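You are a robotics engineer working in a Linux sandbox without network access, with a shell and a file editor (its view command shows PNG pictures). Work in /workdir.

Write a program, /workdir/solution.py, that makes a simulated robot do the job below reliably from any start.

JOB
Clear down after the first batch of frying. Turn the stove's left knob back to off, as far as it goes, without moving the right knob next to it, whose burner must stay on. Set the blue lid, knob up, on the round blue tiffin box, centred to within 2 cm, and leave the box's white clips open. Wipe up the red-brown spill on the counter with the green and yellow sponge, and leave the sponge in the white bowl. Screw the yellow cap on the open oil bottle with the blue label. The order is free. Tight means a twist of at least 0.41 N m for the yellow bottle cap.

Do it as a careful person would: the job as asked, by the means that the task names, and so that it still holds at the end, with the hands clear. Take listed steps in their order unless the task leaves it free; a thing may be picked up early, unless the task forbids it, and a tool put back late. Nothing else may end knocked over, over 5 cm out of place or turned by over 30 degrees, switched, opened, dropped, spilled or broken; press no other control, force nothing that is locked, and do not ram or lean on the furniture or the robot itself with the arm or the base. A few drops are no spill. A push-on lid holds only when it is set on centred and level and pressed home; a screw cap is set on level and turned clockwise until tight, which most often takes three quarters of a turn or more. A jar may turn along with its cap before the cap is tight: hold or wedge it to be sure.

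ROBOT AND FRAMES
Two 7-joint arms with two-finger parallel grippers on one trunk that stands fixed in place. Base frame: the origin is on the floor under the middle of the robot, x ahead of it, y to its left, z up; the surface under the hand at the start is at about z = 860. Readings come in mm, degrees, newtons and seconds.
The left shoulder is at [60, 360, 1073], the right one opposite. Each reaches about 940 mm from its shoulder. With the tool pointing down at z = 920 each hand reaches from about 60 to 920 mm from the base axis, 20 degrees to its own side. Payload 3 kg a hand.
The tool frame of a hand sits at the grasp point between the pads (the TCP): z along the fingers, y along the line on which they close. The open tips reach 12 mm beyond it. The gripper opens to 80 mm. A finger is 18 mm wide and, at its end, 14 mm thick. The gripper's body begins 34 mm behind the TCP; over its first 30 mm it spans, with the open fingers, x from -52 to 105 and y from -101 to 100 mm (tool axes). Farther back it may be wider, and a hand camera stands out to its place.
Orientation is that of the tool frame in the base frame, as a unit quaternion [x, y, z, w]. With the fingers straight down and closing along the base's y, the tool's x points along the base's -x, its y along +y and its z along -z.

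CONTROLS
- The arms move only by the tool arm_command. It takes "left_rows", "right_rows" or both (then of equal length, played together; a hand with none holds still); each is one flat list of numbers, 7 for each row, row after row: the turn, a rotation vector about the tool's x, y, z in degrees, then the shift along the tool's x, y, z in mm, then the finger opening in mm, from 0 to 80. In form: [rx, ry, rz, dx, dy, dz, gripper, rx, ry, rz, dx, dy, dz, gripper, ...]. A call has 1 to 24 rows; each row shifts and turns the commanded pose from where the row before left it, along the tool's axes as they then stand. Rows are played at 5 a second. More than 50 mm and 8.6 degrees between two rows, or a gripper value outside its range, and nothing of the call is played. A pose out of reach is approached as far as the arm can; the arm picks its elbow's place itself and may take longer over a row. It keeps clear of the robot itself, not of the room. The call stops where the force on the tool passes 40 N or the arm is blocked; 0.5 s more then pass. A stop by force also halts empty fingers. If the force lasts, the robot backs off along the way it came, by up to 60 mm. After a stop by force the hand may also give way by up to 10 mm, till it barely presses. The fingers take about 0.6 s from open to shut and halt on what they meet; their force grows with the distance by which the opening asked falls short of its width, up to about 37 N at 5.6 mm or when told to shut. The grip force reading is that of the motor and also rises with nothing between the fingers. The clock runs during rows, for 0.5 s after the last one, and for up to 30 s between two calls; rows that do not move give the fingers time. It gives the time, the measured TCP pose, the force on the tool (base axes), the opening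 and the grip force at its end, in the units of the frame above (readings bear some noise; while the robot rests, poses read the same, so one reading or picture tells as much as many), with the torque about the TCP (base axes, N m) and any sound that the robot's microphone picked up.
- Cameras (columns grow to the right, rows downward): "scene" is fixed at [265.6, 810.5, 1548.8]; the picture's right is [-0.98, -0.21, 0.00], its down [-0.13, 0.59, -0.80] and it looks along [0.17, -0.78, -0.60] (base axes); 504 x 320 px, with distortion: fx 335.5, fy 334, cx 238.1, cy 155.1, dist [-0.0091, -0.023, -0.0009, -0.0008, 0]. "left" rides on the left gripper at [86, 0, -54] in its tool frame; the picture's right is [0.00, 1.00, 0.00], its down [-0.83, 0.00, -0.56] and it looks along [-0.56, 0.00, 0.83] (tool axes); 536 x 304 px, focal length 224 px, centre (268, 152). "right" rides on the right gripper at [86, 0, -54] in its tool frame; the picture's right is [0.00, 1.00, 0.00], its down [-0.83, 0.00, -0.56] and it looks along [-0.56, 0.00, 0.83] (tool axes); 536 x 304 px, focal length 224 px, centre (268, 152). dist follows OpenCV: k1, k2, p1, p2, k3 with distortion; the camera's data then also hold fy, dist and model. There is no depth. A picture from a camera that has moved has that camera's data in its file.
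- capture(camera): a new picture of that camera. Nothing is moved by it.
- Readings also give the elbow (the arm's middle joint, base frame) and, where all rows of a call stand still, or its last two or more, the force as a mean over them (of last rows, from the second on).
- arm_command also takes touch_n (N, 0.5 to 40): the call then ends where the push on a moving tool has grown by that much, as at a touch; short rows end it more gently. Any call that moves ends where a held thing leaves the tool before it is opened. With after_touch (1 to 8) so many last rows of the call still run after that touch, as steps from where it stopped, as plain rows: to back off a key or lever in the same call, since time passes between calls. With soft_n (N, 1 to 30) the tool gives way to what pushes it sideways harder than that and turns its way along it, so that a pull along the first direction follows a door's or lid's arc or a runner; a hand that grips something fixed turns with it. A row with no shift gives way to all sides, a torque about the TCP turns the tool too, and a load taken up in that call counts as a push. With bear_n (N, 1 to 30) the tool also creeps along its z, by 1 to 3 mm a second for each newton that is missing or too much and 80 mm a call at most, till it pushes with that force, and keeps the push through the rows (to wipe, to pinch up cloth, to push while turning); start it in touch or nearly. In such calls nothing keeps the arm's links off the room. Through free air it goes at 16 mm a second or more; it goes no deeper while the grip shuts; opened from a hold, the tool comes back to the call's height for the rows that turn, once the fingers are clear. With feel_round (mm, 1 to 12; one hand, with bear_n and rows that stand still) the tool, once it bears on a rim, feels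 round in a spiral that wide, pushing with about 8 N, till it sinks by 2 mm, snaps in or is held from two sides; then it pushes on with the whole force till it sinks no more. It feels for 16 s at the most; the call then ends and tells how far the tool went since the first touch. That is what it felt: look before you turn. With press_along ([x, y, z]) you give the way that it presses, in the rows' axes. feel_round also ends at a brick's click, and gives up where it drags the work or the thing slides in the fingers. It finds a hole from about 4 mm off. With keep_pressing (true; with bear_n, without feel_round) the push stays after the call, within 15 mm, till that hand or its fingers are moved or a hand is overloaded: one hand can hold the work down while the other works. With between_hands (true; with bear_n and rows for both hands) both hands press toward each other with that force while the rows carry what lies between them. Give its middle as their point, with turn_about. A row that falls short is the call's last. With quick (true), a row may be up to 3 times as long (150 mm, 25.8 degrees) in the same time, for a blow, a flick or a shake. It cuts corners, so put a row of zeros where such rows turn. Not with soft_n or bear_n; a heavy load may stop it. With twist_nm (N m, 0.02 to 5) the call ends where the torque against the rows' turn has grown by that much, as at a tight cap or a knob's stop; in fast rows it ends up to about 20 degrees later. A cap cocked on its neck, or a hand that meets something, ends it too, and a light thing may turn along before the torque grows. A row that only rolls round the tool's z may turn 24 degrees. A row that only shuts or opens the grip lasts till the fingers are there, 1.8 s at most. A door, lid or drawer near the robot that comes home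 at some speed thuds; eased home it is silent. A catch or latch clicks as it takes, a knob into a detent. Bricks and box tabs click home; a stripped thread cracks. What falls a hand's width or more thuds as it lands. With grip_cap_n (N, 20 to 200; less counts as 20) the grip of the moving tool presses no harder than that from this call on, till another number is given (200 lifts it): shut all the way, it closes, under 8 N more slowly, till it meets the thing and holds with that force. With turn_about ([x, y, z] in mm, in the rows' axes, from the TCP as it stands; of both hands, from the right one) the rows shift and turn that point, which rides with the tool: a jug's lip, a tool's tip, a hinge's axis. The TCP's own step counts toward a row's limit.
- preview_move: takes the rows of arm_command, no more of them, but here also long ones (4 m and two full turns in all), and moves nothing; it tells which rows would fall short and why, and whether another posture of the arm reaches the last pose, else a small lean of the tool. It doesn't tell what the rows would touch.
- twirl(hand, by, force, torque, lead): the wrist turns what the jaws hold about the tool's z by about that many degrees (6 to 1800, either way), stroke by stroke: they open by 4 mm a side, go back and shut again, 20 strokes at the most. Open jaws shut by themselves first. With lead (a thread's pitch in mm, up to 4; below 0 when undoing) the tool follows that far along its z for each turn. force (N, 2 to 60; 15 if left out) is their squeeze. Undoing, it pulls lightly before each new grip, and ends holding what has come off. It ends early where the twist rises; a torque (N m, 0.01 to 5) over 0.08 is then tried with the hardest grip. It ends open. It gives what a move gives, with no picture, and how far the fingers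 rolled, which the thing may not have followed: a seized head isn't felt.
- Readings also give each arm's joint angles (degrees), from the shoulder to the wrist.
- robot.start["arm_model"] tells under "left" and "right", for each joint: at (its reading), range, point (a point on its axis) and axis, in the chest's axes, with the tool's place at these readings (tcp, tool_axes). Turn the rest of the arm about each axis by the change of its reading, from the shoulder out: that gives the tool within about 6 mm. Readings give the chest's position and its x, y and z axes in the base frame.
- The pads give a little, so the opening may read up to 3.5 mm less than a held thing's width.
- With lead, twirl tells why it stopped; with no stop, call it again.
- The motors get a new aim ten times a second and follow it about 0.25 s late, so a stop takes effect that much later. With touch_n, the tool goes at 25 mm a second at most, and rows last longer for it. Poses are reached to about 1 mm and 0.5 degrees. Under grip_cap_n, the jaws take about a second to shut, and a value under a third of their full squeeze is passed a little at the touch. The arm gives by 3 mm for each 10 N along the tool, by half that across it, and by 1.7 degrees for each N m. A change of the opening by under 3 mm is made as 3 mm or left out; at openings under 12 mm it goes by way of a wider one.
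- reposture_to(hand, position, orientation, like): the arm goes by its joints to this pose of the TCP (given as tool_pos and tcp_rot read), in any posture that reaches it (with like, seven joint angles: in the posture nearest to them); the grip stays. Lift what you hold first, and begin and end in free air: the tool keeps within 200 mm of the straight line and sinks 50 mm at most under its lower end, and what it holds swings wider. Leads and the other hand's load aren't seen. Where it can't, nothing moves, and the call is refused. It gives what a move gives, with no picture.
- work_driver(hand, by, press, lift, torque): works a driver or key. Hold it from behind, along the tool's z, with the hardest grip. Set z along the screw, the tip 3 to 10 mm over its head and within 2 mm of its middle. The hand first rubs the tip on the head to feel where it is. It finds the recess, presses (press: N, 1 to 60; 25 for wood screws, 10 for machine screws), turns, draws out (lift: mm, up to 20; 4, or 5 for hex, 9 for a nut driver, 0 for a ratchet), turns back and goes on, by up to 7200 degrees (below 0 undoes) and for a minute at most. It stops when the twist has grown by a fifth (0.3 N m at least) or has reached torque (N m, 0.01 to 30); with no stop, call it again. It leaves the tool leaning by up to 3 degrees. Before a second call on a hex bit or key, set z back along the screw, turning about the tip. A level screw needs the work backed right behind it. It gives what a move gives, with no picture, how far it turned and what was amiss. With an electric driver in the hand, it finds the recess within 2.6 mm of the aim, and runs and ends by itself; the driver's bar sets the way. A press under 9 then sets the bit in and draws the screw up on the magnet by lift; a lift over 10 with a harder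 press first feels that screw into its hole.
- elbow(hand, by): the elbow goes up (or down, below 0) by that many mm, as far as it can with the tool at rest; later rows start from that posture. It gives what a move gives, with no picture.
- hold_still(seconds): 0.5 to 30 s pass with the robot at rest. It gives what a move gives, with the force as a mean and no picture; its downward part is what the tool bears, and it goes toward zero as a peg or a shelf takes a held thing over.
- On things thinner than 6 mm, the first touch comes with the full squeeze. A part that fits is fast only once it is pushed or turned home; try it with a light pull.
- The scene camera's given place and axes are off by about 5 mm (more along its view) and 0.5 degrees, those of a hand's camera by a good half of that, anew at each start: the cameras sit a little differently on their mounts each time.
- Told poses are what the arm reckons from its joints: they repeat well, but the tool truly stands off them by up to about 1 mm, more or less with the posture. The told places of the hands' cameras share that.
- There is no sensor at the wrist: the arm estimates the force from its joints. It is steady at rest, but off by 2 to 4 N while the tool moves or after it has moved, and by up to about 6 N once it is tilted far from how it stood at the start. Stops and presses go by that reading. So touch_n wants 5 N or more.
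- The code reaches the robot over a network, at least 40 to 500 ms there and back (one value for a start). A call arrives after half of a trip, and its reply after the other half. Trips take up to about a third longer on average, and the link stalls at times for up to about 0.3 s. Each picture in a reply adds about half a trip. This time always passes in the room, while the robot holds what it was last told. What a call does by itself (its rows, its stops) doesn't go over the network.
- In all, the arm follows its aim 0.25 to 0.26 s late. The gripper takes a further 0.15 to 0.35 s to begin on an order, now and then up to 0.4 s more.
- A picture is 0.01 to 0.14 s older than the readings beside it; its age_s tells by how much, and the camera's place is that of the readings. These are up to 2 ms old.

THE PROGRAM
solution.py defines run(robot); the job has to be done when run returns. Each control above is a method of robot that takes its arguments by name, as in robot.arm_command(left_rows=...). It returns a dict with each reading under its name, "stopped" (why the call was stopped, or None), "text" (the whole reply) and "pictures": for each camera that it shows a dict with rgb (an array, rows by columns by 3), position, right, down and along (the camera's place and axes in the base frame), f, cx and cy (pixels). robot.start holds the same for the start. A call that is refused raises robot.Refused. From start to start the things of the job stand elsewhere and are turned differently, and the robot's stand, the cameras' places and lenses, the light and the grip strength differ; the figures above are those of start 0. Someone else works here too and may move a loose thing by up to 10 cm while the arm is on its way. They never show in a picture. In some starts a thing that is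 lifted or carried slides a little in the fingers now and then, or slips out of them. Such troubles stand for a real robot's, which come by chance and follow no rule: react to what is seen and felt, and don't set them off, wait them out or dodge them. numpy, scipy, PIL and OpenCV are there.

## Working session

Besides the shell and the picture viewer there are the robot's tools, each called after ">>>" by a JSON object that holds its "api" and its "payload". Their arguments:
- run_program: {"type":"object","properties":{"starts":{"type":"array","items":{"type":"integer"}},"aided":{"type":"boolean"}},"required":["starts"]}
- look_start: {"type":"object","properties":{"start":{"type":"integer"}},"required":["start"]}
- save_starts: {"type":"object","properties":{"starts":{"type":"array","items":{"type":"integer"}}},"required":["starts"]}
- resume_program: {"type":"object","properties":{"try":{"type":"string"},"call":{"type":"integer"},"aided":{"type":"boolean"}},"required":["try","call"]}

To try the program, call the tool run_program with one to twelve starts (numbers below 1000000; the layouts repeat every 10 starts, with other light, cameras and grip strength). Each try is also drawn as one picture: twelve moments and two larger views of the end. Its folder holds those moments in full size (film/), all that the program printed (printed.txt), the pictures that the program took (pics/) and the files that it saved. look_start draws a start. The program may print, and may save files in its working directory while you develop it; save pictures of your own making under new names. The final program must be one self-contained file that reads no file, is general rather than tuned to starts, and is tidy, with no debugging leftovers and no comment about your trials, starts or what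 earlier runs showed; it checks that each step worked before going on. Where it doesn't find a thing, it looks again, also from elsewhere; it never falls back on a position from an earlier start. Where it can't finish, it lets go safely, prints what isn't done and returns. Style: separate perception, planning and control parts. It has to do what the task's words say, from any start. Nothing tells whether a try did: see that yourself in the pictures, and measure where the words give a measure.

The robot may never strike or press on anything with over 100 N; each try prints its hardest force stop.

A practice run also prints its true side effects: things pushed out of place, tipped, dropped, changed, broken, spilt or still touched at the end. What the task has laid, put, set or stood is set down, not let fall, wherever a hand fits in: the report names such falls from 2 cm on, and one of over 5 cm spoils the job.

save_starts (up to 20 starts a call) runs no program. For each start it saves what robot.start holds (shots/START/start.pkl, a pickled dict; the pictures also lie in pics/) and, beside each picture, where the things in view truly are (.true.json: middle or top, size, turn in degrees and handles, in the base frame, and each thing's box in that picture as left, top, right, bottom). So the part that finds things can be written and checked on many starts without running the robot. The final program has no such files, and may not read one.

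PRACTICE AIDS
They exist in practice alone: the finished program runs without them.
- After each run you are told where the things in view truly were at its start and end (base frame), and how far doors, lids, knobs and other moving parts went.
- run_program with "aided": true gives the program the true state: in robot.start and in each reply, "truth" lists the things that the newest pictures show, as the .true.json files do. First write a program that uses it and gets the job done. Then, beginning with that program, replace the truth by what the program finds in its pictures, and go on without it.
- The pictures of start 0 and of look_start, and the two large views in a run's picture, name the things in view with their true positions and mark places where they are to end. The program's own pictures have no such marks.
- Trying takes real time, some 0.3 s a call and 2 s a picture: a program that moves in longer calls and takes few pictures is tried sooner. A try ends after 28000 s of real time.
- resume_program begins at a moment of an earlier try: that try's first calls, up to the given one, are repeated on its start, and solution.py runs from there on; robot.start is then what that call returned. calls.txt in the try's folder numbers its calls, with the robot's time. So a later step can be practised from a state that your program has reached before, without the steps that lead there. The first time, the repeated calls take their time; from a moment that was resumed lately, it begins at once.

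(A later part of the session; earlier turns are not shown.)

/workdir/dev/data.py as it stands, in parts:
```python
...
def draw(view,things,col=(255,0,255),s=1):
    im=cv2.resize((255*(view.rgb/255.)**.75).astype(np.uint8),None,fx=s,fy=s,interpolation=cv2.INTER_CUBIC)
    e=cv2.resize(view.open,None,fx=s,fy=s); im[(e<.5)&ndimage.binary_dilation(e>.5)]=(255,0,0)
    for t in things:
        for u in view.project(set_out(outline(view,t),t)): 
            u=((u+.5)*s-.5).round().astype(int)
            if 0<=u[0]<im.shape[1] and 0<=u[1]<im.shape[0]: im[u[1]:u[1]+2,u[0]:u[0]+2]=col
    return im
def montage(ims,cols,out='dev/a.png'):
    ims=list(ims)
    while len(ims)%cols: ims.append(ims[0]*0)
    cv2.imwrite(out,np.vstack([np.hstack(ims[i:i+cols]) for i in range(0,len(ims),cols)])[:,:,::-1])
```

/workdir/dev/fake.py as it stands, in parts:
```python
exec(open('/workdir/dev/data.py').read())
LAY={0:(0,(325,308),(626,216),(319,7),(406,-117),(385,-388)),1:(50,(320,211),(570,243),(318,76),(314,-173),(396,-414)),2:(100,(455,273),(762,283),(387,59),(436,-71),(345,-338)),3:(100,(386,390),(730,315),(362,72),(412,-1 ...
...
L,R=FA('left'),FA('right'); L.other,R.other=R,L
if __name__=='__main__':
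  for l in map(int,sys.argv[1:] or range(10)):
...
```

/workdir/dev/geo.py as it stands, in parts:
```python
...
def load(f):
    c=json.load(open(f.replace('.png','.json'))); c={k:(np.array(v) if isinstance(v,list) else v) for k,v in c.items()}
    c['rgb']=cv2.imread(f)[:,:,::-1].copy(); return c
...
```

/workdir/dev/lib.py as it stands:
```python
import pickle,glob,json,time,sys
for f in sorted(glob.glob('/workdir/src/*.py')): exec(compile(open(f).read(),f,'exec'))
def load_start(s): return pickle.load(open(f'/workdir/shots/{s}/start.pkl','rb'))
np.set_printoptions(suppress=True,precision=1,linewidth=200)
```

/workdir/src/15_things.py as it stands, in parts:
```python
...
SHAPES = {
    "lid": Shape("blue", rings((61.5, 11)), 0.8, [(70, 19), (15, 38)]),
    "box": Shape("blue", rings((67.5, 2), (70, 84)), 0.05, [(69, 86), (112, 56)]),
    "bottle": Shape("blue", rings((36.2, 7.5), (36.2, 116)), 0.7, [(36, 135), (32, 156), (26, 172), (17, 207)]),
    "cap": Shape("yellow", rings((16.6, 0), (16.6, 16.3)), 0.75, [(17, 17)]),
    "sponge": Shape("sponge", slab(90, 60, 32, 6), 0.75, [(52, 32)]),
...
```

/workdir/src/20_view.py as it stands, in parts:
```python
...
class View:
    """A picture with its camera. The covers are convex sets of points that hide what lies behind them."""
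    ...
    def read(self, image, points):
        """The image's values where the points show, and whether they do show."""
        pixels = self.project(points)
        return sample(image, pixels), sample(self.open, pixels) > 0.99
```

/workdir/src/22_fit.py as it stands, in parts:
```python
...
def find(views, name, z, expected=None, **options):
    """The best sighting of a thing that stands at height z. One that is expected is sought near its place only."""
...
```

View /workdir/runs/017_start3/film.png

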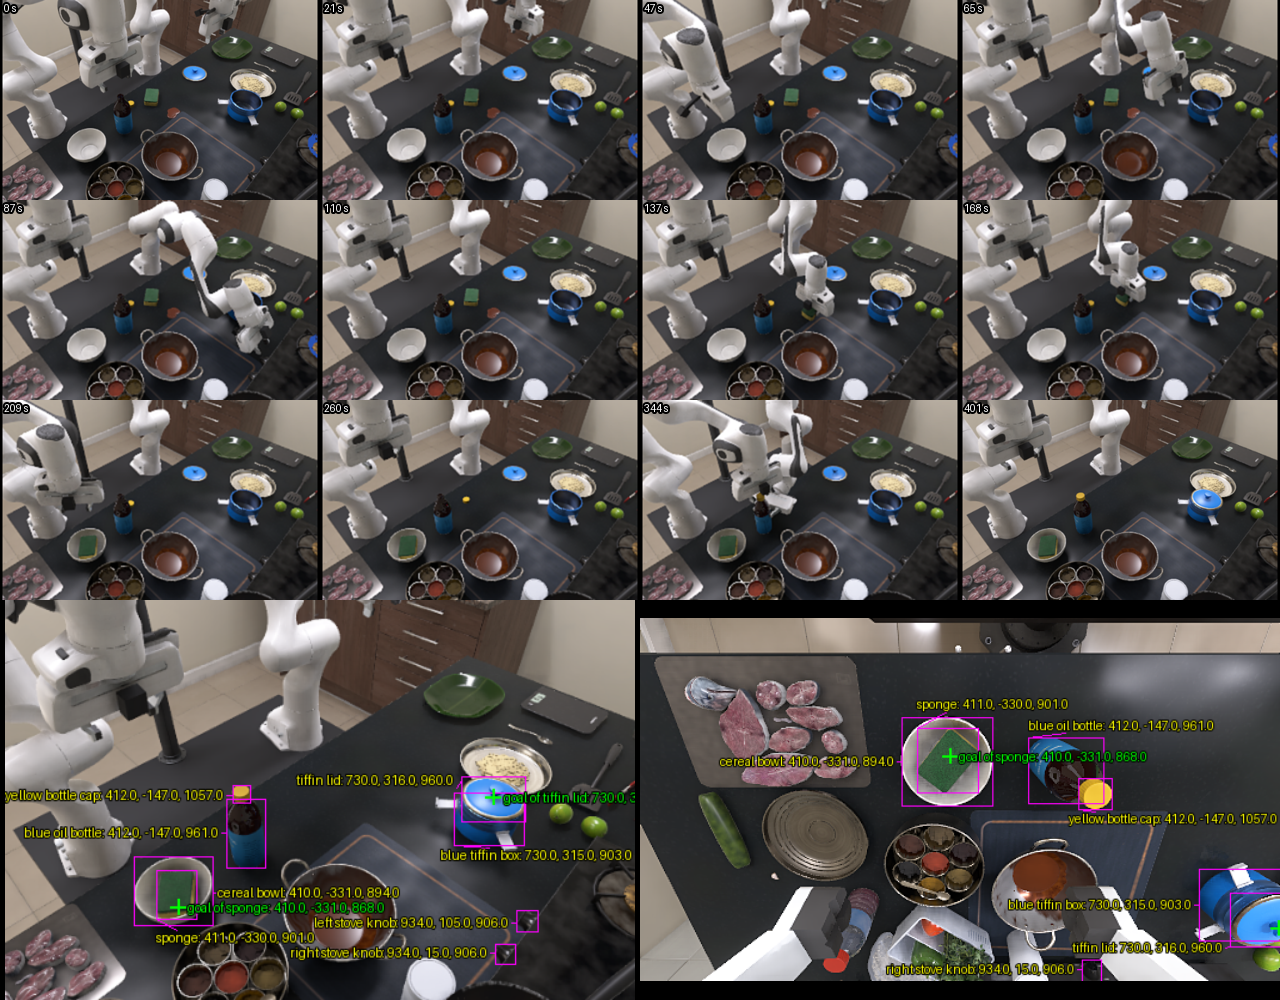

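```bash
cd /workdir; ls runs/017_start3; cut -c1-230 runs/017_start3/log.txt | sed -n 1,175p
```

```text
calls.txt
film
film.png
log.txt
pics
printed.txt
shots.pkl
solution.py
===== calibrate the hand cameras after call 0 mounts [[0.0, 0.0, 0.0, 0.0, 0.0, 0.0], [0.0, 0.0, 0.0, 0.0, 0.0, 0.0]] counter 860.0
   go left merit 28 [370.0, 310.0, 1290.0] yaw 0 tilt 12 [7, -32, 0, 115, 1, 108, 8]
1 t2 repos l n0  [371.0, 309.9, 1289.4] gap 80.0 0.1 F [2.0, 0.0, -0.0] q [7, -32, 0, 115, 1, 108, 8] 
   go right merit 28 [370.0, -310.0, 1290.0] yaw 0 tilt 12 [7, -32, 0, 115, 1, 108, 8]
2 t4 repos r n0  [370.3, -310.7, 1290.1] gap 80.0 0.0 F [1.0, -0.0, 0.0] q [7, -32, 0, 116, 1, 108, 8] 
3 shot 0 left
4 shot 1 right
   note lid [387.8, 392.3, 860.0] 0 err [1.8, 2.3, 0.0]
   note box [733.6, 318.6, 860.0] 0 err [3.6, 3.6, 0.0]
   note bottle [412.7, -148.0, 860.0] 0 err [0.7, -1.0, 0.0]
   note cap [320.6, -31.1, 860.0] 0 
   note sponge [362.7, 73.3, 860.0] 130 err [0.7, 1.3, 0.0]
   note bowl [411.4, -332.3, 860.0] 0 err [1.4, -1.3, 0.0]
   go left merit 24 [387.8, 392.3, 1115.0] yaw 90 tilt 0 [-5, -41, 0, 150, 0, 71, 84]
5 t9 repos l n0  [388.7, 391.8, 1114.3] gap 80.0 0.2 F [1.0, -1.0, 1.0] q [-6, -41, 1, 149, 0, 71, 84] 
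6 shot 2 left
   go left merit 28 [510.4, 392.3, 1122.8] yaw 0 tilt 25 [-3, -2, 0, 111, -1, 96, -3]
7 t13 repos l n0  [509.7, 392.4, 1123.5] gap 80.0 0.0 F [1.0, 1.0, 1.0] q [-1, -2, -1, 111, -1, 96, -3] 
8 shot 3 left
   go left merit 28 [387.8, 392.3, 1260.0] yaw 0 tilt 0 [-5, -39, 0, 127, 0, 92, -5]
9 t16 repos l n0  [387.2, 392.5, 1260.1] gap 80.0 0.1 F [2.0, -0.0, 2.0] q [-4, -39, 0, 127, 0, 92, -5] 
10 shot 4 left
   go left merit 28 [387.8, 392.3, 1115.0] yaw 0 tilt 0 [-5, -41, 0, 150, 0, 71, -5]
11 t18 repos l n0  [387.9, 392.7, 1115.0] gap 80.0 0.0 F [2.0, -1.0, 3.0] q [-4, -41, 0, 150, 0, 71, -5] 
12 shot 5 left
   go left merit 28 [387.8, 392.3, 1115.0] yaw -90 tilt 0 [-5, -41, 0, 150, 0, 71, -95]
13 t21 repos l n0  [388.0, 392.5, 1114.9] gap 80.0 0.0 F [0.0, -0.0, 0.0] q [-5, -41, 0, 150, 0, 71, -95] 
14 shot 6 left
   go left merit 22 [387.8, 392.3, 1115.0] yaw -180 tilt 0 [12, -43, -15, 149, -10, 72, -175]
15 t24 repos l n0  [387.7, 392.6, 1115.0] gap 80.0 0.1 F [1.0, -0.0, -1.0] q [14, -44, -16, 149, -12, 73, -174] 
16 shot 7 left
   go left merit 22 [510.4, 392.3, 1122.8] yaw -180 tilt 25 [-3, -2, 0, 111, -1, 96, -183]
17 t27 repos l n0  [510.6, 392.1, 1122.0] gap 80.0 0.1 F [3.0, 0.0, -1.0] q [-1, -2, -2, 111, -1, 96, -183] 
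18 shot 8 left
   go left merit 28 [370.0, 310.0, 1290.0] yaw 0 tilt 12 [7, -32, 0, 115, 1, 108, 8]
19 t32 repos l n0  [369.9, 310.1, 1289.6] gap 80.0 0.0 F [1.0, -0.0, -1.0] q [7, -32, 0, 116, 2, 108, 8] 
   calibrate ([-1.39, 0.2, 0.73, 0.03, -0.01, 0.03], [861.24, 0.55])
   go right merit 22 [411.4, -332.3, 1115.0] yaw -90 tilt 0 [4, -37, 0, 146, 0, 70, 94]
20 t35 repos r n0  [411.6, -332.0, 1115.2] gap 80.0 0.1 F [1.0, -1.0, -0.0] q [2, -37, 1, 146, 0, 70, 93] 
21 shot 9 right
   go right merit 28 [411.4, -332.3, 1260.0] yaw 0 tilt 0 [4, -35, 0, 124, 0, 91, 4]
22 t39 repos r n0  [411.1, -332.3, 1260.0] gap 80.0 0.0 F [-1.0, -0.0, 0.0] q [4, -36, 0, 124, 0, 90, 4] 
23 shot 10 right
   go right merit 28 [411.4, -332.3, 1115.0] yaw 0 tilt 0 [4, -37, 0, 146, 0, 70, 4]
24 t41 repos r n0  [411.4, -332.0, 1115.0] gap 80.0 0.0 F [-0.0, 0.0, 1.0] q [4, -37, 0, 146, 0, 70, 4] 
25 shot 11 right
   go right merit 28 [534.0, -332.3, 1122.8] yaw 0 tilt 25 [2, 1, 0, 106, 1, 97, 2]
26 t43 repos r n0  [534.3, -331.9, 1123.0] gap 80.0 0.0 F [-2.0, 0.0, 0.0] q [3, 1, -1, 106, 1, 97, 2] 
27 shot 12 right
   go right merit 28 [411.4, -332.3, 1115.0] yaw 90 tilt 0 [4, -37, 0, 146, 0, 70, -85]
28 t46 repos r n0  [411.5, -332.8, 1115.4] gap 80.0 0.2 F [0.0, -0.0, 0.0] q [4, -37, 0, 146, 0, 70, -85] 
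29 shot 13 right
   go right merit 24 [411.4, -332.3, 1115.0] yaw -180 tilt 0 [22, -38, -15, 146, -9, 71, -166]
30 t50 repos r n0  [411.7, -332.5, 1115.0] gap 80.0 0.1 F [1.0, -1.0, -0.0] q [23, -38, -15, 146, -10, 71, -166] 
31 shot 14 right
   go right merit 23 [534.0, -332.3, 1122.8] yaw -180 tilt 25 [2, 1, 0, 106, 1, 97, -177]
32 t52 repos r n0  [534.0, -332.2, 1122.7] gap 80.0 0.1 F [-2.0, 0.0, 1.0] q [5, 1, -2, 106, 1, 97, -177] 
33 shot 15 right
   go right merit 28 [370.0, -310.0, 1291.2] yaw 0 tilt 12 [7, -32, 0, 115, 1, 108, 8]
34 t58 repos r n0  [369.9, -310.6, 1290.6] gap 80.0 0.1 F [1.0, -1.0, -1.0] q [7, -32, 0, 116, 1, 108, 8] 
   calibrate ([1.69, -1.41, 2.42, -0.01, 0.04, -0.03], [861.63, 0.28])
===== turn the left knob off after call 34 mounts [[-1.39, 0.2, 0.73, 0.03, -0.01, 0.03], [1.69, -1.41, 2.42, -0.01, 0.04, -0.03]] counter 861.6
   go left merit 28 [370.0, 310.0, 1291.6] yaw 0 tilt 12 [7, -32, 0, 115, 1, 108, 8]
   go right merit 28 [370.0, -310.0, 1291.6] yaw 0 tilt 12 [7, -32, 0, 115, 1, 108, 8]
35 shot 16 left
36 shot 17 right
   note lid [387.5, 390.8, 861.6] 0 err [1.5, 0.8, 1.6]
   note box [731.8, 316.7, 861.6] 0 err [1.8, 1.7, 1.6]
   note bottle [412.1, -147.6, 861.6] 0 err [0.1, -0.6, 1.6]
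   note cap [320.3, -31.5, 861.6] 0 
   note sponge [362.5, 73.0, 861.6] 130 err [0.5, 1.0, 1.6]
   note bowl [410.5, -330.1, 861.6] 0 err [0.5, 0.9, 1.6]
   go left merit 28 [690.0, 200.0, 1126.6] yaw 0 tilt 25 [15, 4, 0, 112, -10, 38, 21]
37 t62 repos l n0  [689.6, 199.6, 1127.2] gap 80.0 0.0 F [-1.0, 0.0, 0.0] q [11, 4, 4, 112, -10, 39, 21] 
38 shot 18 left
   go left merit 28 [690.0, 40.0, 1126.6] yaw 0 tilt 25 [28, 15, 0, 97, -16, 46, 38]
39 t65 repos l n0  [690.2, 41.3, 1126.3] gap 80.0 0.0 F [2.0, 0.0, 1.0] q [28, 15, 0, 97, -16, 46, 38] 
40 shot 19 left
   match_panel (0.71, array([945.        , 104.        , 907.63308231]))
   match_panel (0.66, array([943.        , 105.        , 908.63308231]))
   go left merit 26 [907.3, 121.0, 908.5] yaw 0 tilt 42 [30, 25, -15, 93, -17, 21, 32]
41 t68 repos l n0  [808.1, 128.3, 1106.3] gap 80.0 0.1 F [0.0, 0.0, -2.0] q [29, 25, -14, 93, -16, 22, 32] 
42 t70 arm_c l n1 {'grip_cap_n': 200.0} [808.1, 127.1, 1106.8] gap 50.0 0.0 F [-0.0, 0.0, -1.0] q [30, 25, -14, 93, -17, 22, 33] 
43 t72 arm_c l n6  [807.8, 126.7, 972.4] gap 50.0 0.1 F [1.0, 2.0, -1.0] q [33, 37, -19, 97, -20, 7, 41] 
44 shot 20 left
   match_panel (0.69, array([944.        , 105.        , 908.13308231]))
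   bar_angle 31.5
45 t76 arm_c l n9  [890.1, 137.0, 911.7] gap 50.0 0.1 F [1.0, -0.0, 0.0] q [22, 55, -11, 72, -16, 12, 34] 
46 t82 arm_c l n24 {'touch_n': 6.0} [903.9, 137.4, 911.1] gap 50.0 0.0 F [-1.0, -1.0, 0.0] q [21, 58, -10, 67, -15, 14, 32] 
47 t84 arm_c l n17 {'touch_n': 6.0} [903.8, 137.2, 910.7] gap 50.0 0.1 F [-0.0, -1.0, -1.0] q [21, 58, -10, 66, -15, 15, 32] stopped in row 6 (left hand): the force on the tool changed by as much as was asked; the commanded pose n
48 t85 arm_c l n2  [899.2, 135.9, 910.7] gap 50.0 0.1 F [0.0, -2.0, 0.0] q [21, 57, -10, 68, -15, 14, 32] 
49 t86 arm_c l n3  [899.3, 150.4, 920.5] gap 50.0 0.0 F [-1.0, -0.0, -1.0] q [20, 55, -9, 70, -15, 13, 31] 
50 t87 arm_c l n1  [898.1, 151.6, 920.9] gap 50.0 0.1 F [-1.0, -0.0, -1.0] q [20, 55, -9, 71, -15, 13, 31] 
51 t89 arm_c l n3  [907.4, 151.5, 921.4] gap 50.0 0.0 F [-1.0, 1.0, -1.0] q [19, 57, -9, 67, -14, 15, 30] 
52 t92 arm_c l n12  [907.1, 122.3, 921.9] gap 50.0 0.0 F [0.0, 0.0, -0.0] q [22, 59, -10, 64, -14, 17, 32] 
53 t97 arm_c l n23 {'touch_n': 11} [906.3, 121.1, 909.8] gap 50.2 0.6 F [-2.0, -2.0, 2.0] q [22, 60, -10, 63, -14, 16, 33] stopped in row 22 (left hand): the force on the tool changed by as much as was asked; the commanded pose no
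54 t99 arm_c l n6  [889.6, 123.9, 920.0] gap 50.0 0.1 F [2.0, -0.0, 1.0] q [24, 55, -12, 71, -16, 14, 35] 
55 t101 arm_c l n7  [809.2, 126.1, 972.4] gap 50.0 0.1 F [0.0, -1.0, 0.0] q [33, 37, -19, 97, -20, 8, 40] 
56 shot 21 left
   match_panel (0.69, array([944.        , 105.        , 908.13308231]))
   bar_angle 121.5
===== wipe up the spill after call 56 mounts [[-1.39, 0.2, 0.73, 0.03, -0.01, 0.03], [1.69, -1.41, 2.42, -0.01, 0.04, -0.03]] counter 861.6
   go left merit 28 [370.0, 310.0, 1291.6] yaw 0 tilt 12 [7, -32, 0, 115, 1, 108, 8]
57 t103 arm_c l n1  [809.4, 126.2, 972.1] gap 50.0 0.2 F [0.0, -1.0, 1.0] q [33, 37, -19, 97, -19, 8, 40] 
58 t105 arm_c l n4  [810.1, 127.3, 1127.3] gap 50.0 0.1 F [-1.0, -2.0, -0.0] q [30, 25, -14, 91, -16, 25, 31] 
59 t108 repos l n0  [370.0, 310.4, 1291.1] gap 50.0 0.2 F [0.0, -0.0, -0.0] q [7, -32, 0, 115, 1, 108, 8] 
   go right merit 28 [370.0, -310.0, 1291.6] yaw 0 tilt 12 [7, -32, 0, 115, 1, 108, 8]
60 shot 22 left
61 shot 23 right
   note lid [388.0, 390.4, 861.6] 0 err [2.0, 0.4, 1.6]
   note box [732.4, 316.7, 861.6] 0 err [2.4, 1.7, 1.6]
   note bottle [412.3, -147.2, 861.6] 0 err [0.3, -0.2, 1.6]
   note cap [320.4, -31.4, 861.6] 0 
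   note sponge [362.8, 73.8, 861.6] 130 err [0.8, 1.8, 1.6]
   note bowl [410.6, -329.8, 861.6] 0 err [0.6, 1.2, 1.6]
   find_spill [502.67567568  82.42342342]
   go left merit 28 [370.0, 310.0, 1291.6] yaw 0 tilt 12 [7, -32, 0, 115, 1, 108, 8]
   go right merit 28 [370.0, -310.0, 1291.6] yaw 0 tilt 12 [7, -32, 0, 115, 1, 108, 8]
62 shot 24 left
63 shot 25 right
   note lid [387.9, 390.5, 861.6] 0 err [1.9, 0.5, 1.6]
   note box [732.3, 316.7, 861.6] 0 err [2.3, 1.7, 1.6]
   note bottle [412.4, -147.5, 861.6] 0 err [0.4, -0.5, 1.6]
   note cap [320.6, -31.2, 861.6] 0 
   note sponge [362.8, 73.6, 861.6] 129 err [0.8, 1.6, 1.6]
   note bowl [410.5, -329.9, 861.6] 0 err [0.5, 1.1, 1.6]
   find_stains (1883, [501.2, 80.4], 1.0)
   find_stains (1810, [501.0, 82.6], 1.0)
   go left merit 10 [362.8, 73.6, 884.6] yaw -51 tilt 0 [43, -25, 0, 136, 0, 69, -7]
64 t113 repos l n0  [361.9, 73.2, 1126.5] gap 50.0 0.1 F [2.0, 0.0, -0.0] q [41, -25, 1, 136, 0, 69, -7] 
65 shot 26 left
   note sponge [362.1, 73.3, 861.6] 130 err [0.1, 1.3, 1.6]
66 t116 arm_c l n7  [361.7, 73.5, 965.3] gap 80.0 0.0 F [2.0, -1.0, -2.0] q [41, -13, 2, 150, 0, 42, -7] 
67 shot 27 left
   note sponge [361.7, 72.7, 861.6] 130 err [-0.3, 0.7, 1.6]
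68 t118 arm_c l n3  [361.9, 72.2, 919.2] gap 80.0 0.0 F [1.0, -1.0, 0.0] q [40, -6, 2, 152, 0, 34, -7] 
69 t120 arm_c l n9 {'touch_n': 10} [361.7, 72.6, 884.8] gap 80.0 0.0 F [1.0, -1.0, -1.0] q [40, -1, 3, 153, 0, 28, -7] 
70 t123 arm_c l n1 {'grip_cap_n': 25} [362.0, 72.1, 885.2] gap 38.2 6.8 F [2.0, -0.0, 1.0] q [40, -1, 3, 153, 0, 28, -7] stopped in row 1 (left hand): the held thing left the tool; the commanded pose is now the measured one
71 t124 arm_c l n4  [361.9, 72.1, 927.6] gap 37.2 7.9 F [1.0, -1.0, 0.0] q [40, -8, 3, 152, 0, 35, -7] stopped in row 4 (left hand): the held thing left the tool; the commanded pose is now the measured one
72 shot 28 right
   go left merit 23 [479.9, 94.8, 885.2] yaw -90 tilt 0 [29, 7, 3, 132, 0, 40, -56]
73 t128 arm_c l n14  [500.6, 78.3, 930.1] gap 37.4 7.2 F [1.0, 0.0, 0.0] q [36, 7, -4, 132, 1, 40, -57] 
74 t130 arm_c l n3  [500.2, 78.1, 899.5] gap 37.4 7.5 F [2.0, 0.0, 0.0] q [36, 11, -3, 132, 1, 36, -58] 
75 t134 arm_c l n17 {'touch_n': 6.0} [500.6, 77.8, 883.3] gap 37.4 8.2 F [0.0, 1.0, 3.0] q [36, 13, -3, 133, 1, 33, -58] stopped in row 16 (left hand): the force on the tool changed by as much as was asked; the commanded pose now 
76 t137 arm_c l n12 {'bear_n': 8} [500.8, 78.2, 880.6] gap 37.8 9.0 F [0.0, -0.0, 7.0] q [36, 13, -3, 133, 1, 33, -58] 
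77 t139 arm_c l n9 {'bear_n': 8} [498.6, 88.7, 878.5] gap 37.6 8.9 F [-3.0, -4.0, 6.0] q [35, 12, -3, 134, 1, 33, -59] 
78 t143 arm_c l n16 {'bear_n': 8} [499.7, 96.5, 876.1] gap 37.8 9.8 F [-4.0, -2.0, 10.0] q [33, 12, -2, 134, 1, 32, -60] 
79 t148 arm_c l n20 {'bear_n': 8} [499.9, 96.7, 876.0] gap 37.8 8.9 F [-4.0, -1.0, 8.0] q [33, 12, -2, 135, 0, 32, -59] 
80 t153 arm_c l n20 {'bear_n': 8} [500.5, 80.5, 874.6] gap 37.8 9.6 F [-5.0, 2.0, 10.0] q [33, 14, 0, 133, 0, 32, -57] 
81 t156 arm_c l n13  [502.8, 56.5, 1139.2] gap 37.4 7.5 F [2.0, -0.0, 0.0] q [32, -4, 1, 113, 0, 70, -55] 
82 shot 29 left
   find_stains (0, '', 0.98)
===== leave the sponge in the bowl after call 82 mounts [[-1.39, 0.2, 0.73, 0.03, -0.01, 0.03], [1.69, -1.41, 2.42, -0.01, 0.04, -0.03]] counter 861.6
   go left merit 27 [414.0, 126.4, 885.2] yaw -90 tilt 0 [31, -6, 1, 151, 0, 35, -56]
83 t162 arm_c l n16  [414.5, 127.5, 924.1] gap 37.4 8.0 F [0.0, 2.0, 1.0] q [31, -6, 2, 151, 0, 35, -57] 
84 t163 arm_c l n2  [414.8, 127.3, 899.1] gap 37.4 8.0 F [1.0, 0.0, -0.0] q [31, -2, 2, 151, 0, 30, -57] 
85 t164 arm_c l n1  [413.9, 126.6, 898.7] gap 37.4 7.6 F [1.0, 1.0, -1.0] q [31, -2, 2, 151, 0, 30, -57] 
86 t168 arm_c l n16 {'touch_n': 6.0} [414.0, 126.2, 879.5] gap 37.6 8.4 F [1.0, -0.0, 4.0] q [30, 0, 2, 151, 0, 27, -56] stopped in row 16 (left hand): the force on the tool changed by as much as was asked; the commanded pose now 
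87 t170 arm_c l n1 {'grip_cap_n': 200.0} [413.3, 127.0, 878.5] gap 71.6 0.0 F [2.0, -0.0, 0.0] q [30, 0, 2, 152, 0, 27, -56] 
88 t171 arm_c l n5  [413.4, 126.8, 938.7] gap 71.6 0.1 F [1.0, -1.0, -1.0] q [30, -8, 2, 150, 1, 37, -57] 
   go left merit 28 [370.0, 310.0, 1291.6] yaw 0 tilt 12 [7, -32, 0, 115, 1, 108, 8]
89 t173 arm_c l n5  [413.1, 126.5, 1126.1] gap 71.6 0.0 F [1.0, -0.0, -1.0] q [30, -24, 2, 135, 1, 68, -57] 
90 t176 repos l n0  [369.5, 310.5, 1291.5] gap 71.6 0.1 F [2.0, 0.0, -1.0] q [6, -32, 1, 115, 2, 108, 7] 
   go right merit 27 [414.0, 126.8, 884.6] yaw 90 tilt 0 [53, 7, 0, 100, 0, 71, -36]
91 t178 repos r n0  [413.8, 127.4, 1126.0] gap 80.0 0.1 F [-0.0, -0.0, 1.0] q [52, 7, 2, 100, 0, 71, -36] 
92 shot 30 right
   note sponge [414.1, 124.6, 861.6] 91 err [1.1, -0.4, 1.6]
93 t181 arm_c r n7  [413.9, 125.0, 964.6] gap 80.0 0.1 F [0.0, -1.0, 0.0] q [50, 15, 3, 114, -1, 50, -35] 
94 shot 31 right
   note sponge [413.1, 124.6, 861.6] 91 err [0.1, -0.4, 1.6]
95 t183 arm_c r n3  [413.2, 124.6, 918.7] gap 80.0 0.1 F [-0.0, -0.0, 1.0] q [50, 19, 3, 115, -1, 44, -35] 
96 t185 arm_c r n9 {'touch_n': 10} [413.1, 124.8, 885.0] gap 80.0 0.0 F [0.0, -1.0, 0.0] q [52, 23, 1, 116, 0, 40, -35] 
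97 t187 arm_c r n1 {'grip_cap_n': 25} [413.0, 125.1, 885.5] gap 35.7 9.0 F [1.0, -1.0, 2.0] q [52, 23, 1, 116, 0, 40, -35] stopped in row 1 (right hand): the held thing left the tool; the commanded pose is now the measured one
98 t189 arm_c r n4  [413.2, 124.9, 930.2] gap 35.5 8.2 F [-1.0, 1.0, -1.0] q [52, 18, 1, 115, 0, 45, -35] 
   go right merit 23 [410.8, -330.2, 904.5] yaw -40 tilt 0 [2, -37, 1, 145, 1, 71, 43]
```

```bash
cd /workdir; sed -n '176,$p' runs/017_start3/log.txt | grep -v "go .* \[370.0" | cut -c1-250 | sed 's/the force on the tool changed by as much as was asked.*/TOUCH/'
```

```text
99 t195 arm_c r n24  [411.0, -258.2, 1129.7] gap 35.5 7.9 F [1.0, 1.0, 0.0] q [24, -35, -7, 143, -4, 71, 39] 
100 t196 arm_c r n4  [411.0, -330.4, 1126.9] gap 35.5 7.9 F [-0.0, 1.0, -1.0] q [17, -38, -10, 145, -6, 72, 50] 
101 shot 32 right
   note bowl [409.6, -329.8, 861.6] 0 err [-0.4, 1.2, 1.6]
102 t199 arm_c r n6  [410.2, -330.3, 983.8] gap 35.5 7.7 F [-0.0, -0.0, 1.0] q [15, -28, -11, 160, -7, 47, 49] 
103 shot 33 right
   note bowl [410.0, -329.7, 861.6] 0 err [0.0, 1.3, 1.6]
104 t201 arm_c r n4  [410.4, -330.0, 929.0] gap 35.5 8.5 F [1.0, -1.0, 0.0] q [15, -20, -12, 163, -6, 36, 49] 
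105 t204 arm_c r n11 {'touch_n': 6.0} [411.0, -329.8, 904.3] gap 35.5 8.5 F [-0.0, -0.0, 2.0] q [16, -15, -12, 164, -6, 30, 48] 
106 t205 arm_c r n1 {'grip_cap_n': 200.0} [411.0, -329.9, 903.6] gap 71.6 0.2 F [0.0, -0.0, 0.0] q [16, -15, -12, 164, -6, 30, 48] 
107 t207 arm_c r n4  [410.4, -330.2, 963.3] gap 71.6 0.2 F [0.0, 1.0, -1.0] q [16, -25, -13, 162, -8, 43, 50] 
108 t208 arm_c r n2  [410.2, -329.9, 1043.7] gap 71.6 0.1 F [0.0, -1.0, -3.0] q [16, -34, -11, 155, -7, 58, 50] 
109 shot 34 right
   lies_in_bowl True
===== screw the cap on the oil bottle after call 109 mounts [[-1.39, 0.2, 0.73, 0.03, -0.01, 0.03], [1.69, -1.41, 2.42, -0.01, 0.04, -0.03]] counter 861.6
110 t210 arm_c r n3  [410.5, -330.4, 1125.3] gap 71.6 0.0 F [1.0, -1.0, -1.0] q [17, -38, -10, 145, -6, 72, 50] 
111 t212 repos r n0  [369.8, -310.5, 1292.0] gap 71.6 0.1 F [1.0, -0.0, -1.0] q [7, -32, 0, 115, 1, 108, 8] 
112 shot 35 left
113 shot 36 right
   note box [731.9, 316.4, 861.6] 0 err [1.9, 1.4, 1.6]
   note bottle [412.2, -147.5, 861.6] 0 err [0.2, -0.5, 1.6]
   note cap [320.3, -30.9, 861.6] 0 err [0.3, -0.9, 1.6]
   note sponge [418.5, -331.1, 861.6] 140 err [7.5, -1.1, -23.4]
   note bowl [410.1, -330.0, 861.6] 0 err [0.1, 1.0, 1.6]
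   go left merit 15 [320.3, -30.9, 876.1] yaw 170 tilt 0 [56, -15, 0, 127, 0, 68, -133]
114 t222 repos l n0  [320.3, -31.4, 1126.5] gap 71.6 0.0 F [2.0, -1.0, 1.0] q [54, -15, 1, 127, 0, 68, -134] 
115 shot 37 left
116 t225 arm_c l n7  [319.9, -30.2, 955.5] gap 55.7 0.1 F [1.0, -1.0, 0.0] q [53, -3, 2, 141, 0, 42, -134] 
117 t226 arm_c l n1  [320.8, -31.2, 956.6] gap 55.7 0.1 F [0.0, -1.0, 0.0] q [53, -3, 2, 141, 0, 42, -133] 
118 shot 38 left
   note cap [318.0, -29.9, 861.6] 0 err [-2.0, 0.1, 1.6]
119 t228 arm_c l n3  [318.6, -30.6, 904.1] gap 55.7 0.1 F [0.0, 0.0, 1.0] q [53, 3, 3, 143, 0, 34, -133] 
120 t229 arm_c l n1  [317.8, -29.9, 903.2] gap 55.7 0.2 F [0.0, -1.0, 1.0] q [53, 2, 3, 143, 0, 33, -132] 
121 t231 arm_c l n7 {'touch_n': 10} [317.8, -29.7, 876.5] gap 55.7 0.1 F [-1.0, 0.0, 2.0] q [53, 6, 3, 144, 0, 29, -132] 
122 t232 arm_c l n1 {'grip_cap_n': 25} [317.8, -29.7, 876.3] gap 32.1 24.3 F [-1.0, 0.0, 2.0] q [53, 6, 3, 144, 0, 29, -132] 
123 t234 arm_c l n4  [317.5, -29.2, 920.9] gap 32.1 24.9 F [2.0, -0.0, -1.0] q [52, 0, 3, 143, 0, 36, -133] 
   go left merit 21 [350.8, 43.0, 876.3] yaw -180 tilt 0 [43, -4, 3, 150, 0, 33, -132]
124 t246 arm_c l n6  [350.9, 43.1, 916.6] gap 32.1 24.7 F [2.0, -0.0, 0.0] q [47, -4, 0, 150, 0, 33, -132] 
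125 t247 arm_c l n2  [351.0, 43.2, 890.4] gap 32.1 25.0 F [1.0, -0.0, 1.0] q [47, 0, 0, 150, 0, 29, -132] 
126 t250 arm_c l n16 {'touch_n': 6.0} [350.9, 42.6, 876.1] gap 32.1 24.5 F [1.0, 0.0, 0.0] q [47, 1, 0, 151, 0, 26, -132] stopped in row 13 (left hand): TOUCH
127 t252 arm_c l n1 {'grip_cap_n': 200.0} [350.9, 42.7, 876.0] gap 56.0 0.0 F [1.0, 0.0, -0.0] q [47, 1, 0, 151, 0, 26, -132] 
128 t254 arm_c l n5  [351.2, 43.3, 936.5] gap 56.0 0.1 F [0.0, -2.0, -1.0] q [46, -7, 0, 149, 0, 37, -132] 
129 t255 arm_c l n5  [350.4, 43.3, 1126.8] gap 56.0 0.1 F [1.0, 1.0, 1.0] q [46, -23, 0, 134, 0, 68, -132] 
130 t260 repos l n0  [369.5, 310.0, 1291.6] gap 56.0 0.1 F [2.0, -1.0, -2.0] q [7, -32, 0, 115, 1, 108, 8] 
   go right merit 20 [351.2, 42.5, 876.1] yaw -180 tilt 0 [86, -12, -30, 122, -6, 68, -120]
131 t264 repos r n0  [351.1, 42.8, 1126.5] gap 71.6 0.1 F [2.0, -1.0, -1.0] q [83, -12, -26, 122, -6, 68, -121] 
132 shot 39 right
   note cap [352.8, 44.5, 861.6] 0 err [-0.2, 1.5, 1.6]
133 t266 arm_c r n7  [352.9, 44.3, 956.1] gap 55.7 0.0 F [0.0, -1.0, 0.0] q [80, 1, -26, 135, 0, 43, -126] 
134 shot 40 right
   note cap [352.3, 43.9, 861.6] 0 err [-0.7, 0.9, 1.6]
135 t268 arm_c r n3  [351.7, 44.0, 903.2] gap 55.7 0.1 F [1.0, -1.0, 2.0] q [79, 7, -24, 137, 5, 35, -130] 
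136 t270 arm_c r n7 {'touch_n': 10} [351.6, 44.0, 875.6] gap 55.7 0.0 F [0.0, -2.0, -0.0] q [82, 12, -27, 137, 10, 31, -133] 
137 t272 arm_c r n1 {'grip_cap_n': 25} [351.6, 44.0, 875.6] gap 32.1 25.2 F [0.0, -2.0, -0.0] q [82, 12, -27, 137, 10, 31, -133] 
138 t274 arm_c r n4  [351.9, 44.3, 921.0] gap 32.1 25.5 F [0.0, -0.0, -1.0] q [82, 5, -28, 137, 4, 37, -129] 
   go right merit 28 [400.0, -330.0, 1166.6] yaw 170 tilt 0 [43, -46, -28, 140, -20, 83, -144]
139 t280 arm_c r n24  [399.4, -329.4, 1120.4] gap 32.1 25.8 F [0.0, 0.0, -1.0] q [54, -52, -38, 146, -29, 80, -136] 
140 t281 arm_c r n2  [399.2, -329.6, 1166.1] gap 32.1 25.3 F [0.0, -0.0, -1.0] q [55, -52, -35, 139, -27, 87, -137] 
   go left merit 13 [410.1, -141.9, 965.2] yaw 110 tilt 85 [66, -26, -15, 144, 140, 26, 27]
141 t285 repos l n0  [376.1, -48.2, 1186.1] gap 56.0 0.1 F [-0.0, -1.0, -2.0] q [66, -26, -14, 144, 141, 26, 27] 
142 shot 41 left
   note bottle [410.3, -144.4, 861.6] 0 err [-1.7, 2.6, 1.6]
143 t288 arm_c l n9  [374.1, -44.8, 974.0] gap 80.0 0.1 F [1.0, -1.0, -1.0] q [61, 0, -16, 154, 151, 62, 11] 
144 shot 42 left
   note bottle [410.3, -143.8, 861.6] 0 err [-1.7, 3.2, 1.6]
145 t290 arm_c l n2  [387.6, -84.4, 970.1] gap 80.0 0.0 F [0.0, 0.0, -2.0] q [62, 5, -14, 147, 154, 61, 12] 
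146 t291 arm_c l n1  [389.4, -84.1, 970.2] gap 80.0 0.1 F [0.0, -1.0, -2.0] q [61, 5, -14, 147, 153, 61, 13] 
147 shot 43 left
   note bottle [410.4, -143.7, 861.6] 0 err [-1.6, 3.3, 1.6]
148 t294 arm_c l n8  [409.5, -138.5, 965.3] gap 80.0 0.0 F [-1.0, -2.0, -3.0] q [66, 13, -15, 137, 157, 59, 14] 
149 t295 arm_c l n1 {'grip_cap_n': 25} [409.5, -138.5, 965.6] gap 61.2 23.3 F [-2.0, -1.0, -1.0] q [66, 13, -15, 137, 157, 58, 14] 
   go right merit 28 [409.6, -143.6, 1078.1] yaw 170 tilt 0 [73, -32, -35, 137, -19, 71, -121]
150 t298 arm_c r n11  [409.2, -142.3, 1117.9] gap 32.1 25.2 F [1.0, -2.0, 1.0] q [69, -31, -32, 137, -17, 70, -123] 
151 shot 44 right
   check_load True [0.7, 0.0, 14.0] -> [-1.6, 0.0, 14.6] err [-3.3, 0.9, 1.3]
152 t300 arm_c r n3  [411.7, -143.3, 1091.2] gap 32.1 24.9 F [0.0, -0.0, 1.0] q [70, -30, -34, 140, -18, 66, -123] 
153 t304 arm_c r n24 {'touch_n': 6.0} [411.7, -143.1, 1077.2] gap 32.1 25.4 F [0.0, -0.0, 1.0] q [70, -29, -35, 141, -18, 64, -123] stopped in row 18 (right hand): TOUCH
154 t312 arm_c r n4 {'bear_n': 10, 'feel_round': 6} [410.6, -147.1, 1067.9] gap 32.1 24.7 F [1.0, -1.0, -0.0] q [69, -29, -35, 143, -18, 62, -123] the right tool went since the first touch: [-0.8, -4.3, -9.2];stopped in row 4 (right hand): it sank an
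155 t314 arm_c r n1 {'grip_cap_n': 200.0} [410.6, -147.1, 1067.9] gap 48.1 0.0 F [1.0, -1.0, -1.0] q [69, -29, -35, 143, -18, 62, -123] 
156 t315 arm_c r n1  [409.1, -147.3, 1067.9] gap 48.1 0.1 F [2.0, 0.0, -1.0] q [69, -29, -35, 143, -18, 62, -123] 
157 t344 twirl r n0 {'by': 720, 'force': 20, 'lead': 3.5, 'torque': 0.65} [411.9, -147.5, 1064.4] gap 50.0 0.1 F [0.0, -0.0, 0.0] q [27, -23, 3, 144, 1, 58, 36] fingers rolled: 353.0;strokes: 4;stopped: the twist at the wrist rose to the torque asked
158 t345 arm_c r n1 {'grip_cap_n': 200.0} [412.0, -147.5, 1064.4] gap 60.0 0.2 F [-0.0, -0.0, 0.0] q [27, -23, 3, 144, 1, 58, 36] 
159 t347 arm_c r n4  [411.4, -147.4, 1124.3] gap 60.0 0.1 F [0.0, 0.0, -2.0] q [27, -26, 3, 137, 1, 68, 36] 
160 t348 arm_c l n1 {'grip_cap_n': 200.0} [409.5, -138.5, 965.5] gap 80.0 0.1 F [-0.0, -1.0, -3.0] q [66, 13, -15, 137, 157, 58, 14] 
===== set the lid on the box after call 160 mounts [[-1.39, 0.2, 0.73, 0.03, -0.01, 0.03], [1.69, -1.41, 2.42, -0.01, 0.04, -0.03]] counter 861.6
161 t350 arm_c l n7  [375.4, -45.8, 974.0] gap 80.0 0.1 F [-0.0, -2.0, -2.0] q [62, 0, -17, 154, 151, 62, 12] 
162 t352 arm_c l n4  [375.8, -45.2, 1127.0] gap 80.0 0.0 F [1.0, -2.0, -3.0] q [64, -22, -15, 149, 144, 35, 22] 
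TROUBLE reposture_to was refused: it found no way there; nothing moved
164 t353 arm_c l n1 {'grip_cap_n': 200.0} [375.9, -45.3, 1126.5] gap 80.0 0.0 F [1.0, -1.0, -3.0] q [64, -22, -15, 149, 144, 36, 21] 
165 t354 arm_c r n1 {'grip_cap_n': 200.0} [411.3, -147.4, 1124.2] gap 80.0 0.0 F [0.0, -0.0, -2.0] q [27, -26, 3, 137, 1, 68, 36] 
166 t359 repos l n0  [369.2, 310.3, 1292.4] gap 80.0 0.0 F [2.0, 1.0, 0.0] q [8, -32, 0, 115, 1, 108, 8] 
167 t361 repos r n0  [369.7, -310.7, 1291.6] gap 80.0 0.0 F [0.0, 0.0, 0.0] q [7, -32, 0, 115, 1, 108, 8] 
===== set the lid on the box after call 167 mounts [[-1.39, 0.2, 0.73, 0.03, -0.01, 0.03], [1.69, -1.41, 2.42, -0.01, 0.04, -0.03]] counter 861.6
168 shot 45 left
169 shot 46 right
   note lid [387.9, 390.2, 861.6] 0 err [1.9, 0.2, 1.6]
   note box [732.3, 316.1, 861.6] 0 err [2.3, 1.1, 1.6]
   note bottle [412.3, -148.1, 861.6] 0 err [0.3, -1.1, 1.6]
   note cap [686.0, -314.1, 861.6] 0 err [274.0, -167.1, -187.4]
   note sponge [418.2, -331.3, 861.6] -39 err [7.2, -1.3, -23.4]
   note bowl [409.9, -330.0, 861.6] 0 err [-0.1, 1.0, 1.6]
   go left merit 21 [387.9, 390.2, 893.6] yaw -80 tilt 0 [-5, -42, 0, 148, 0, 73, -85]
170 t366 repos l n0  [387.8, 390.4, 1126.3] gap 80.0 0.0 F [2.0, 2.0, 1.0] q [-5, -42, 0, 148, 0, 73, -85] 
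171 shot 47 left
   note lid [387.2, 390.3, 861.6] 0 err [1.2, 0.3, 1.6]
172 t369 arm_c l n7  [387.4, 390.3, 973.1] gap 59.9 0.0 F [-1.0, -0.0, 1.0] q [-4, -31, 0, 164, 0, 46, -84] 
173 shot 48 left
   note lid [387.0, 389.7, 861.6] 0 err [1.0, -0.3, 1.6]
174 t371 arm_c l n3  [386.8, 389.5, 925.1] gap 59.9 0.0 F [-0.0, 0.0, 0.0] q [-4, -23, -1, 167, 0, 35, -84] 
175 t373 arm_c l n8 {'touch_n': 10} [386.9, 389.7, 893.3] gap 59.9 0.2 F [0.0, -2.0, 1.0] q [-4, -17, -1, 168, -1, 28, -84] 
176 t374 arm_c l n1 {'grip_cap_n': 200} [387.0, 389.8, 893.3] gap 28.5 32.1 F [0.0, -1.0, 1.0] q [-4, -17, -1, 168, -1, 28, -84] 
177 t376 arm_c l n4  [386.7, 389.0, 938.8] gap 28.5 32.1 F [3.0, -1.0, -3.0] q [-5, -26, 0, 167, 0, 39, -85] 
   go left merit 28 [732.4, 316.1, 974.3] yaw -80 tilt 0 [3, 21, 0, 80, 0, 77, -76]
178 t382 arm_c l n24  [732.9, 316.2, 1125.4] gap 28.5 31.7 F [1.0, 0.0, -1.0] q [0, 22, 4, 80, -1, 77, -75] 
179 shot 49 left
   note box [730.2, 316.0, 861.6] 0 err [0.2, 1.0, 1.6]
180 t383 arm_c l n2  [731.0, 315.9, 1084.3] gap 28.5 32.6 F [0.0, 0.0, -1.0] q [0, 22, 4, 86, -1, 71, -75] 
181 shot 50 left
   note box [729.7, 316.0, 861.6] 0 err [-0.3, 1.0, 1.6]
182 shot 51 left
   check_load True [-0.1, 0.0, 31.7] -> [0.4, 0.0, 30.8] err [-0.1, 0.4, 3.5]
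183 t386 arm_c l n7  [730.6, 315.0, 987.0] gap 28.5 31.9 F [0.0, -0.0, -1.0] q [0, 26, 4, 94, -2, 59, -74] 
184 t387 arm_c l n1  [730.1, 316.1, 987.4] gap 28.5 32.1 F [0.0, -1.0, -2.0] q [0, 26, 4, 95, -2, 59, -74] 
185 t390 arm_c l n16 {'touch_n': 6.0} [730.2, 315.9, 974.4] gap 28.5 31.6 F [2.0, 1.0, 2.0] q [0, 26, 4, 95, -2, 57, -74] stopped in row 11 (left hand): TOUCH
186 t391 arm_c l n1 {'grip_cap_n': 200.0} [730.2, 315.9, 974.4] gap 59.5 0.0 F [2.0, 1.0, 1.0] q [0, 26, 4, 95, -2, 57, -74] 
187 t393 arm_c l n4  [730.0, 315.9, 1034.7] gap 59.5 0.0 F [2.0, 0.0, -1.0] q [0, 23, 4, 91, -2, 65, -74] 
188 t394 arm_c l n2  [730.1, 315.7, 1084.8] gap 59.5 0.0 F [2.0, 0.0, -1.0] q [0, 21, 4, 86, -2, 71, -75] 
189 shot 52 left
   note lid [730.6, 316.2, 942.6] 100 err [0.6, 0.2, 1.6]
190 t395 arm_c r n1 {'grip_cap_n': 200.0} [370.0, -310.1, 1291.5] gap 80.0 0.1 F [0.0, -0.0, -0.0] q [7, -32, 0, 115, 1, 108, 8] 
191 t397 arm_c l n1 {'grip_cap_n': 200.0} [730.0, 315.7, 1084.4] gap 79.4 0.0 F [1.0, -0.0, 0.0] q [0, 21, 4, 86, -2, 71, -75] 
192 t398 arm_c l n2  [730.2, 315.3, 1126.9] gap 79.4 0.1 F [2.0, -1.0, -2.0] q [0, 21, 5, 81, -1, 77, -75] 
193 t401 repos l n0  [369.5, 310.2, 1291.8] gap 79.4 0.1 F [1.0, 0.0, 0.0] q [7, -32, 0, 115, 1, 108, 8] 
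```

```bash
cd /workdir; cat > dev/sub.py <<'E'
def sub(p,*pairs):
    s=open('/workdir/'+p).read()
    for a,b in pairs:
        assert a in s,(p,a); s=s.replace(a,b)
    open('/workdir/'+p,'w').write(s)
E
cat > dev/t7.py <<'E'
exec(open('/workdir/dev/data.py').read())
def views_of(run):
    out=[]
    for sh in pickle.load(open(glob.glob(f'runs/{run}*/shots.pkl')[0],'rb')):
        v=View(sh['pic'],sh['mount']); v.open=sh['open'].astype(np.float32); v.sh=sh; out.append(v)
    return out
if __name__=='__main__':
    V=views_of(sys.argv[1]); ims=[]
    for i in map(int,sys.argv[2:]):
        v=V[i]; F=[find([v],n,860.) for n in SHAPES]
        im=draw(v,[f.thing for f in F if f]); cv2.putText(im,str(i),(3,14),0,0.5,(255,255,0),1); ims.append(im)
    montage(ims,3)
E
python dev/t7.py 017 16 17 46 2 7 15 38 40 44 41 43 49
```

```text
(no output)
```

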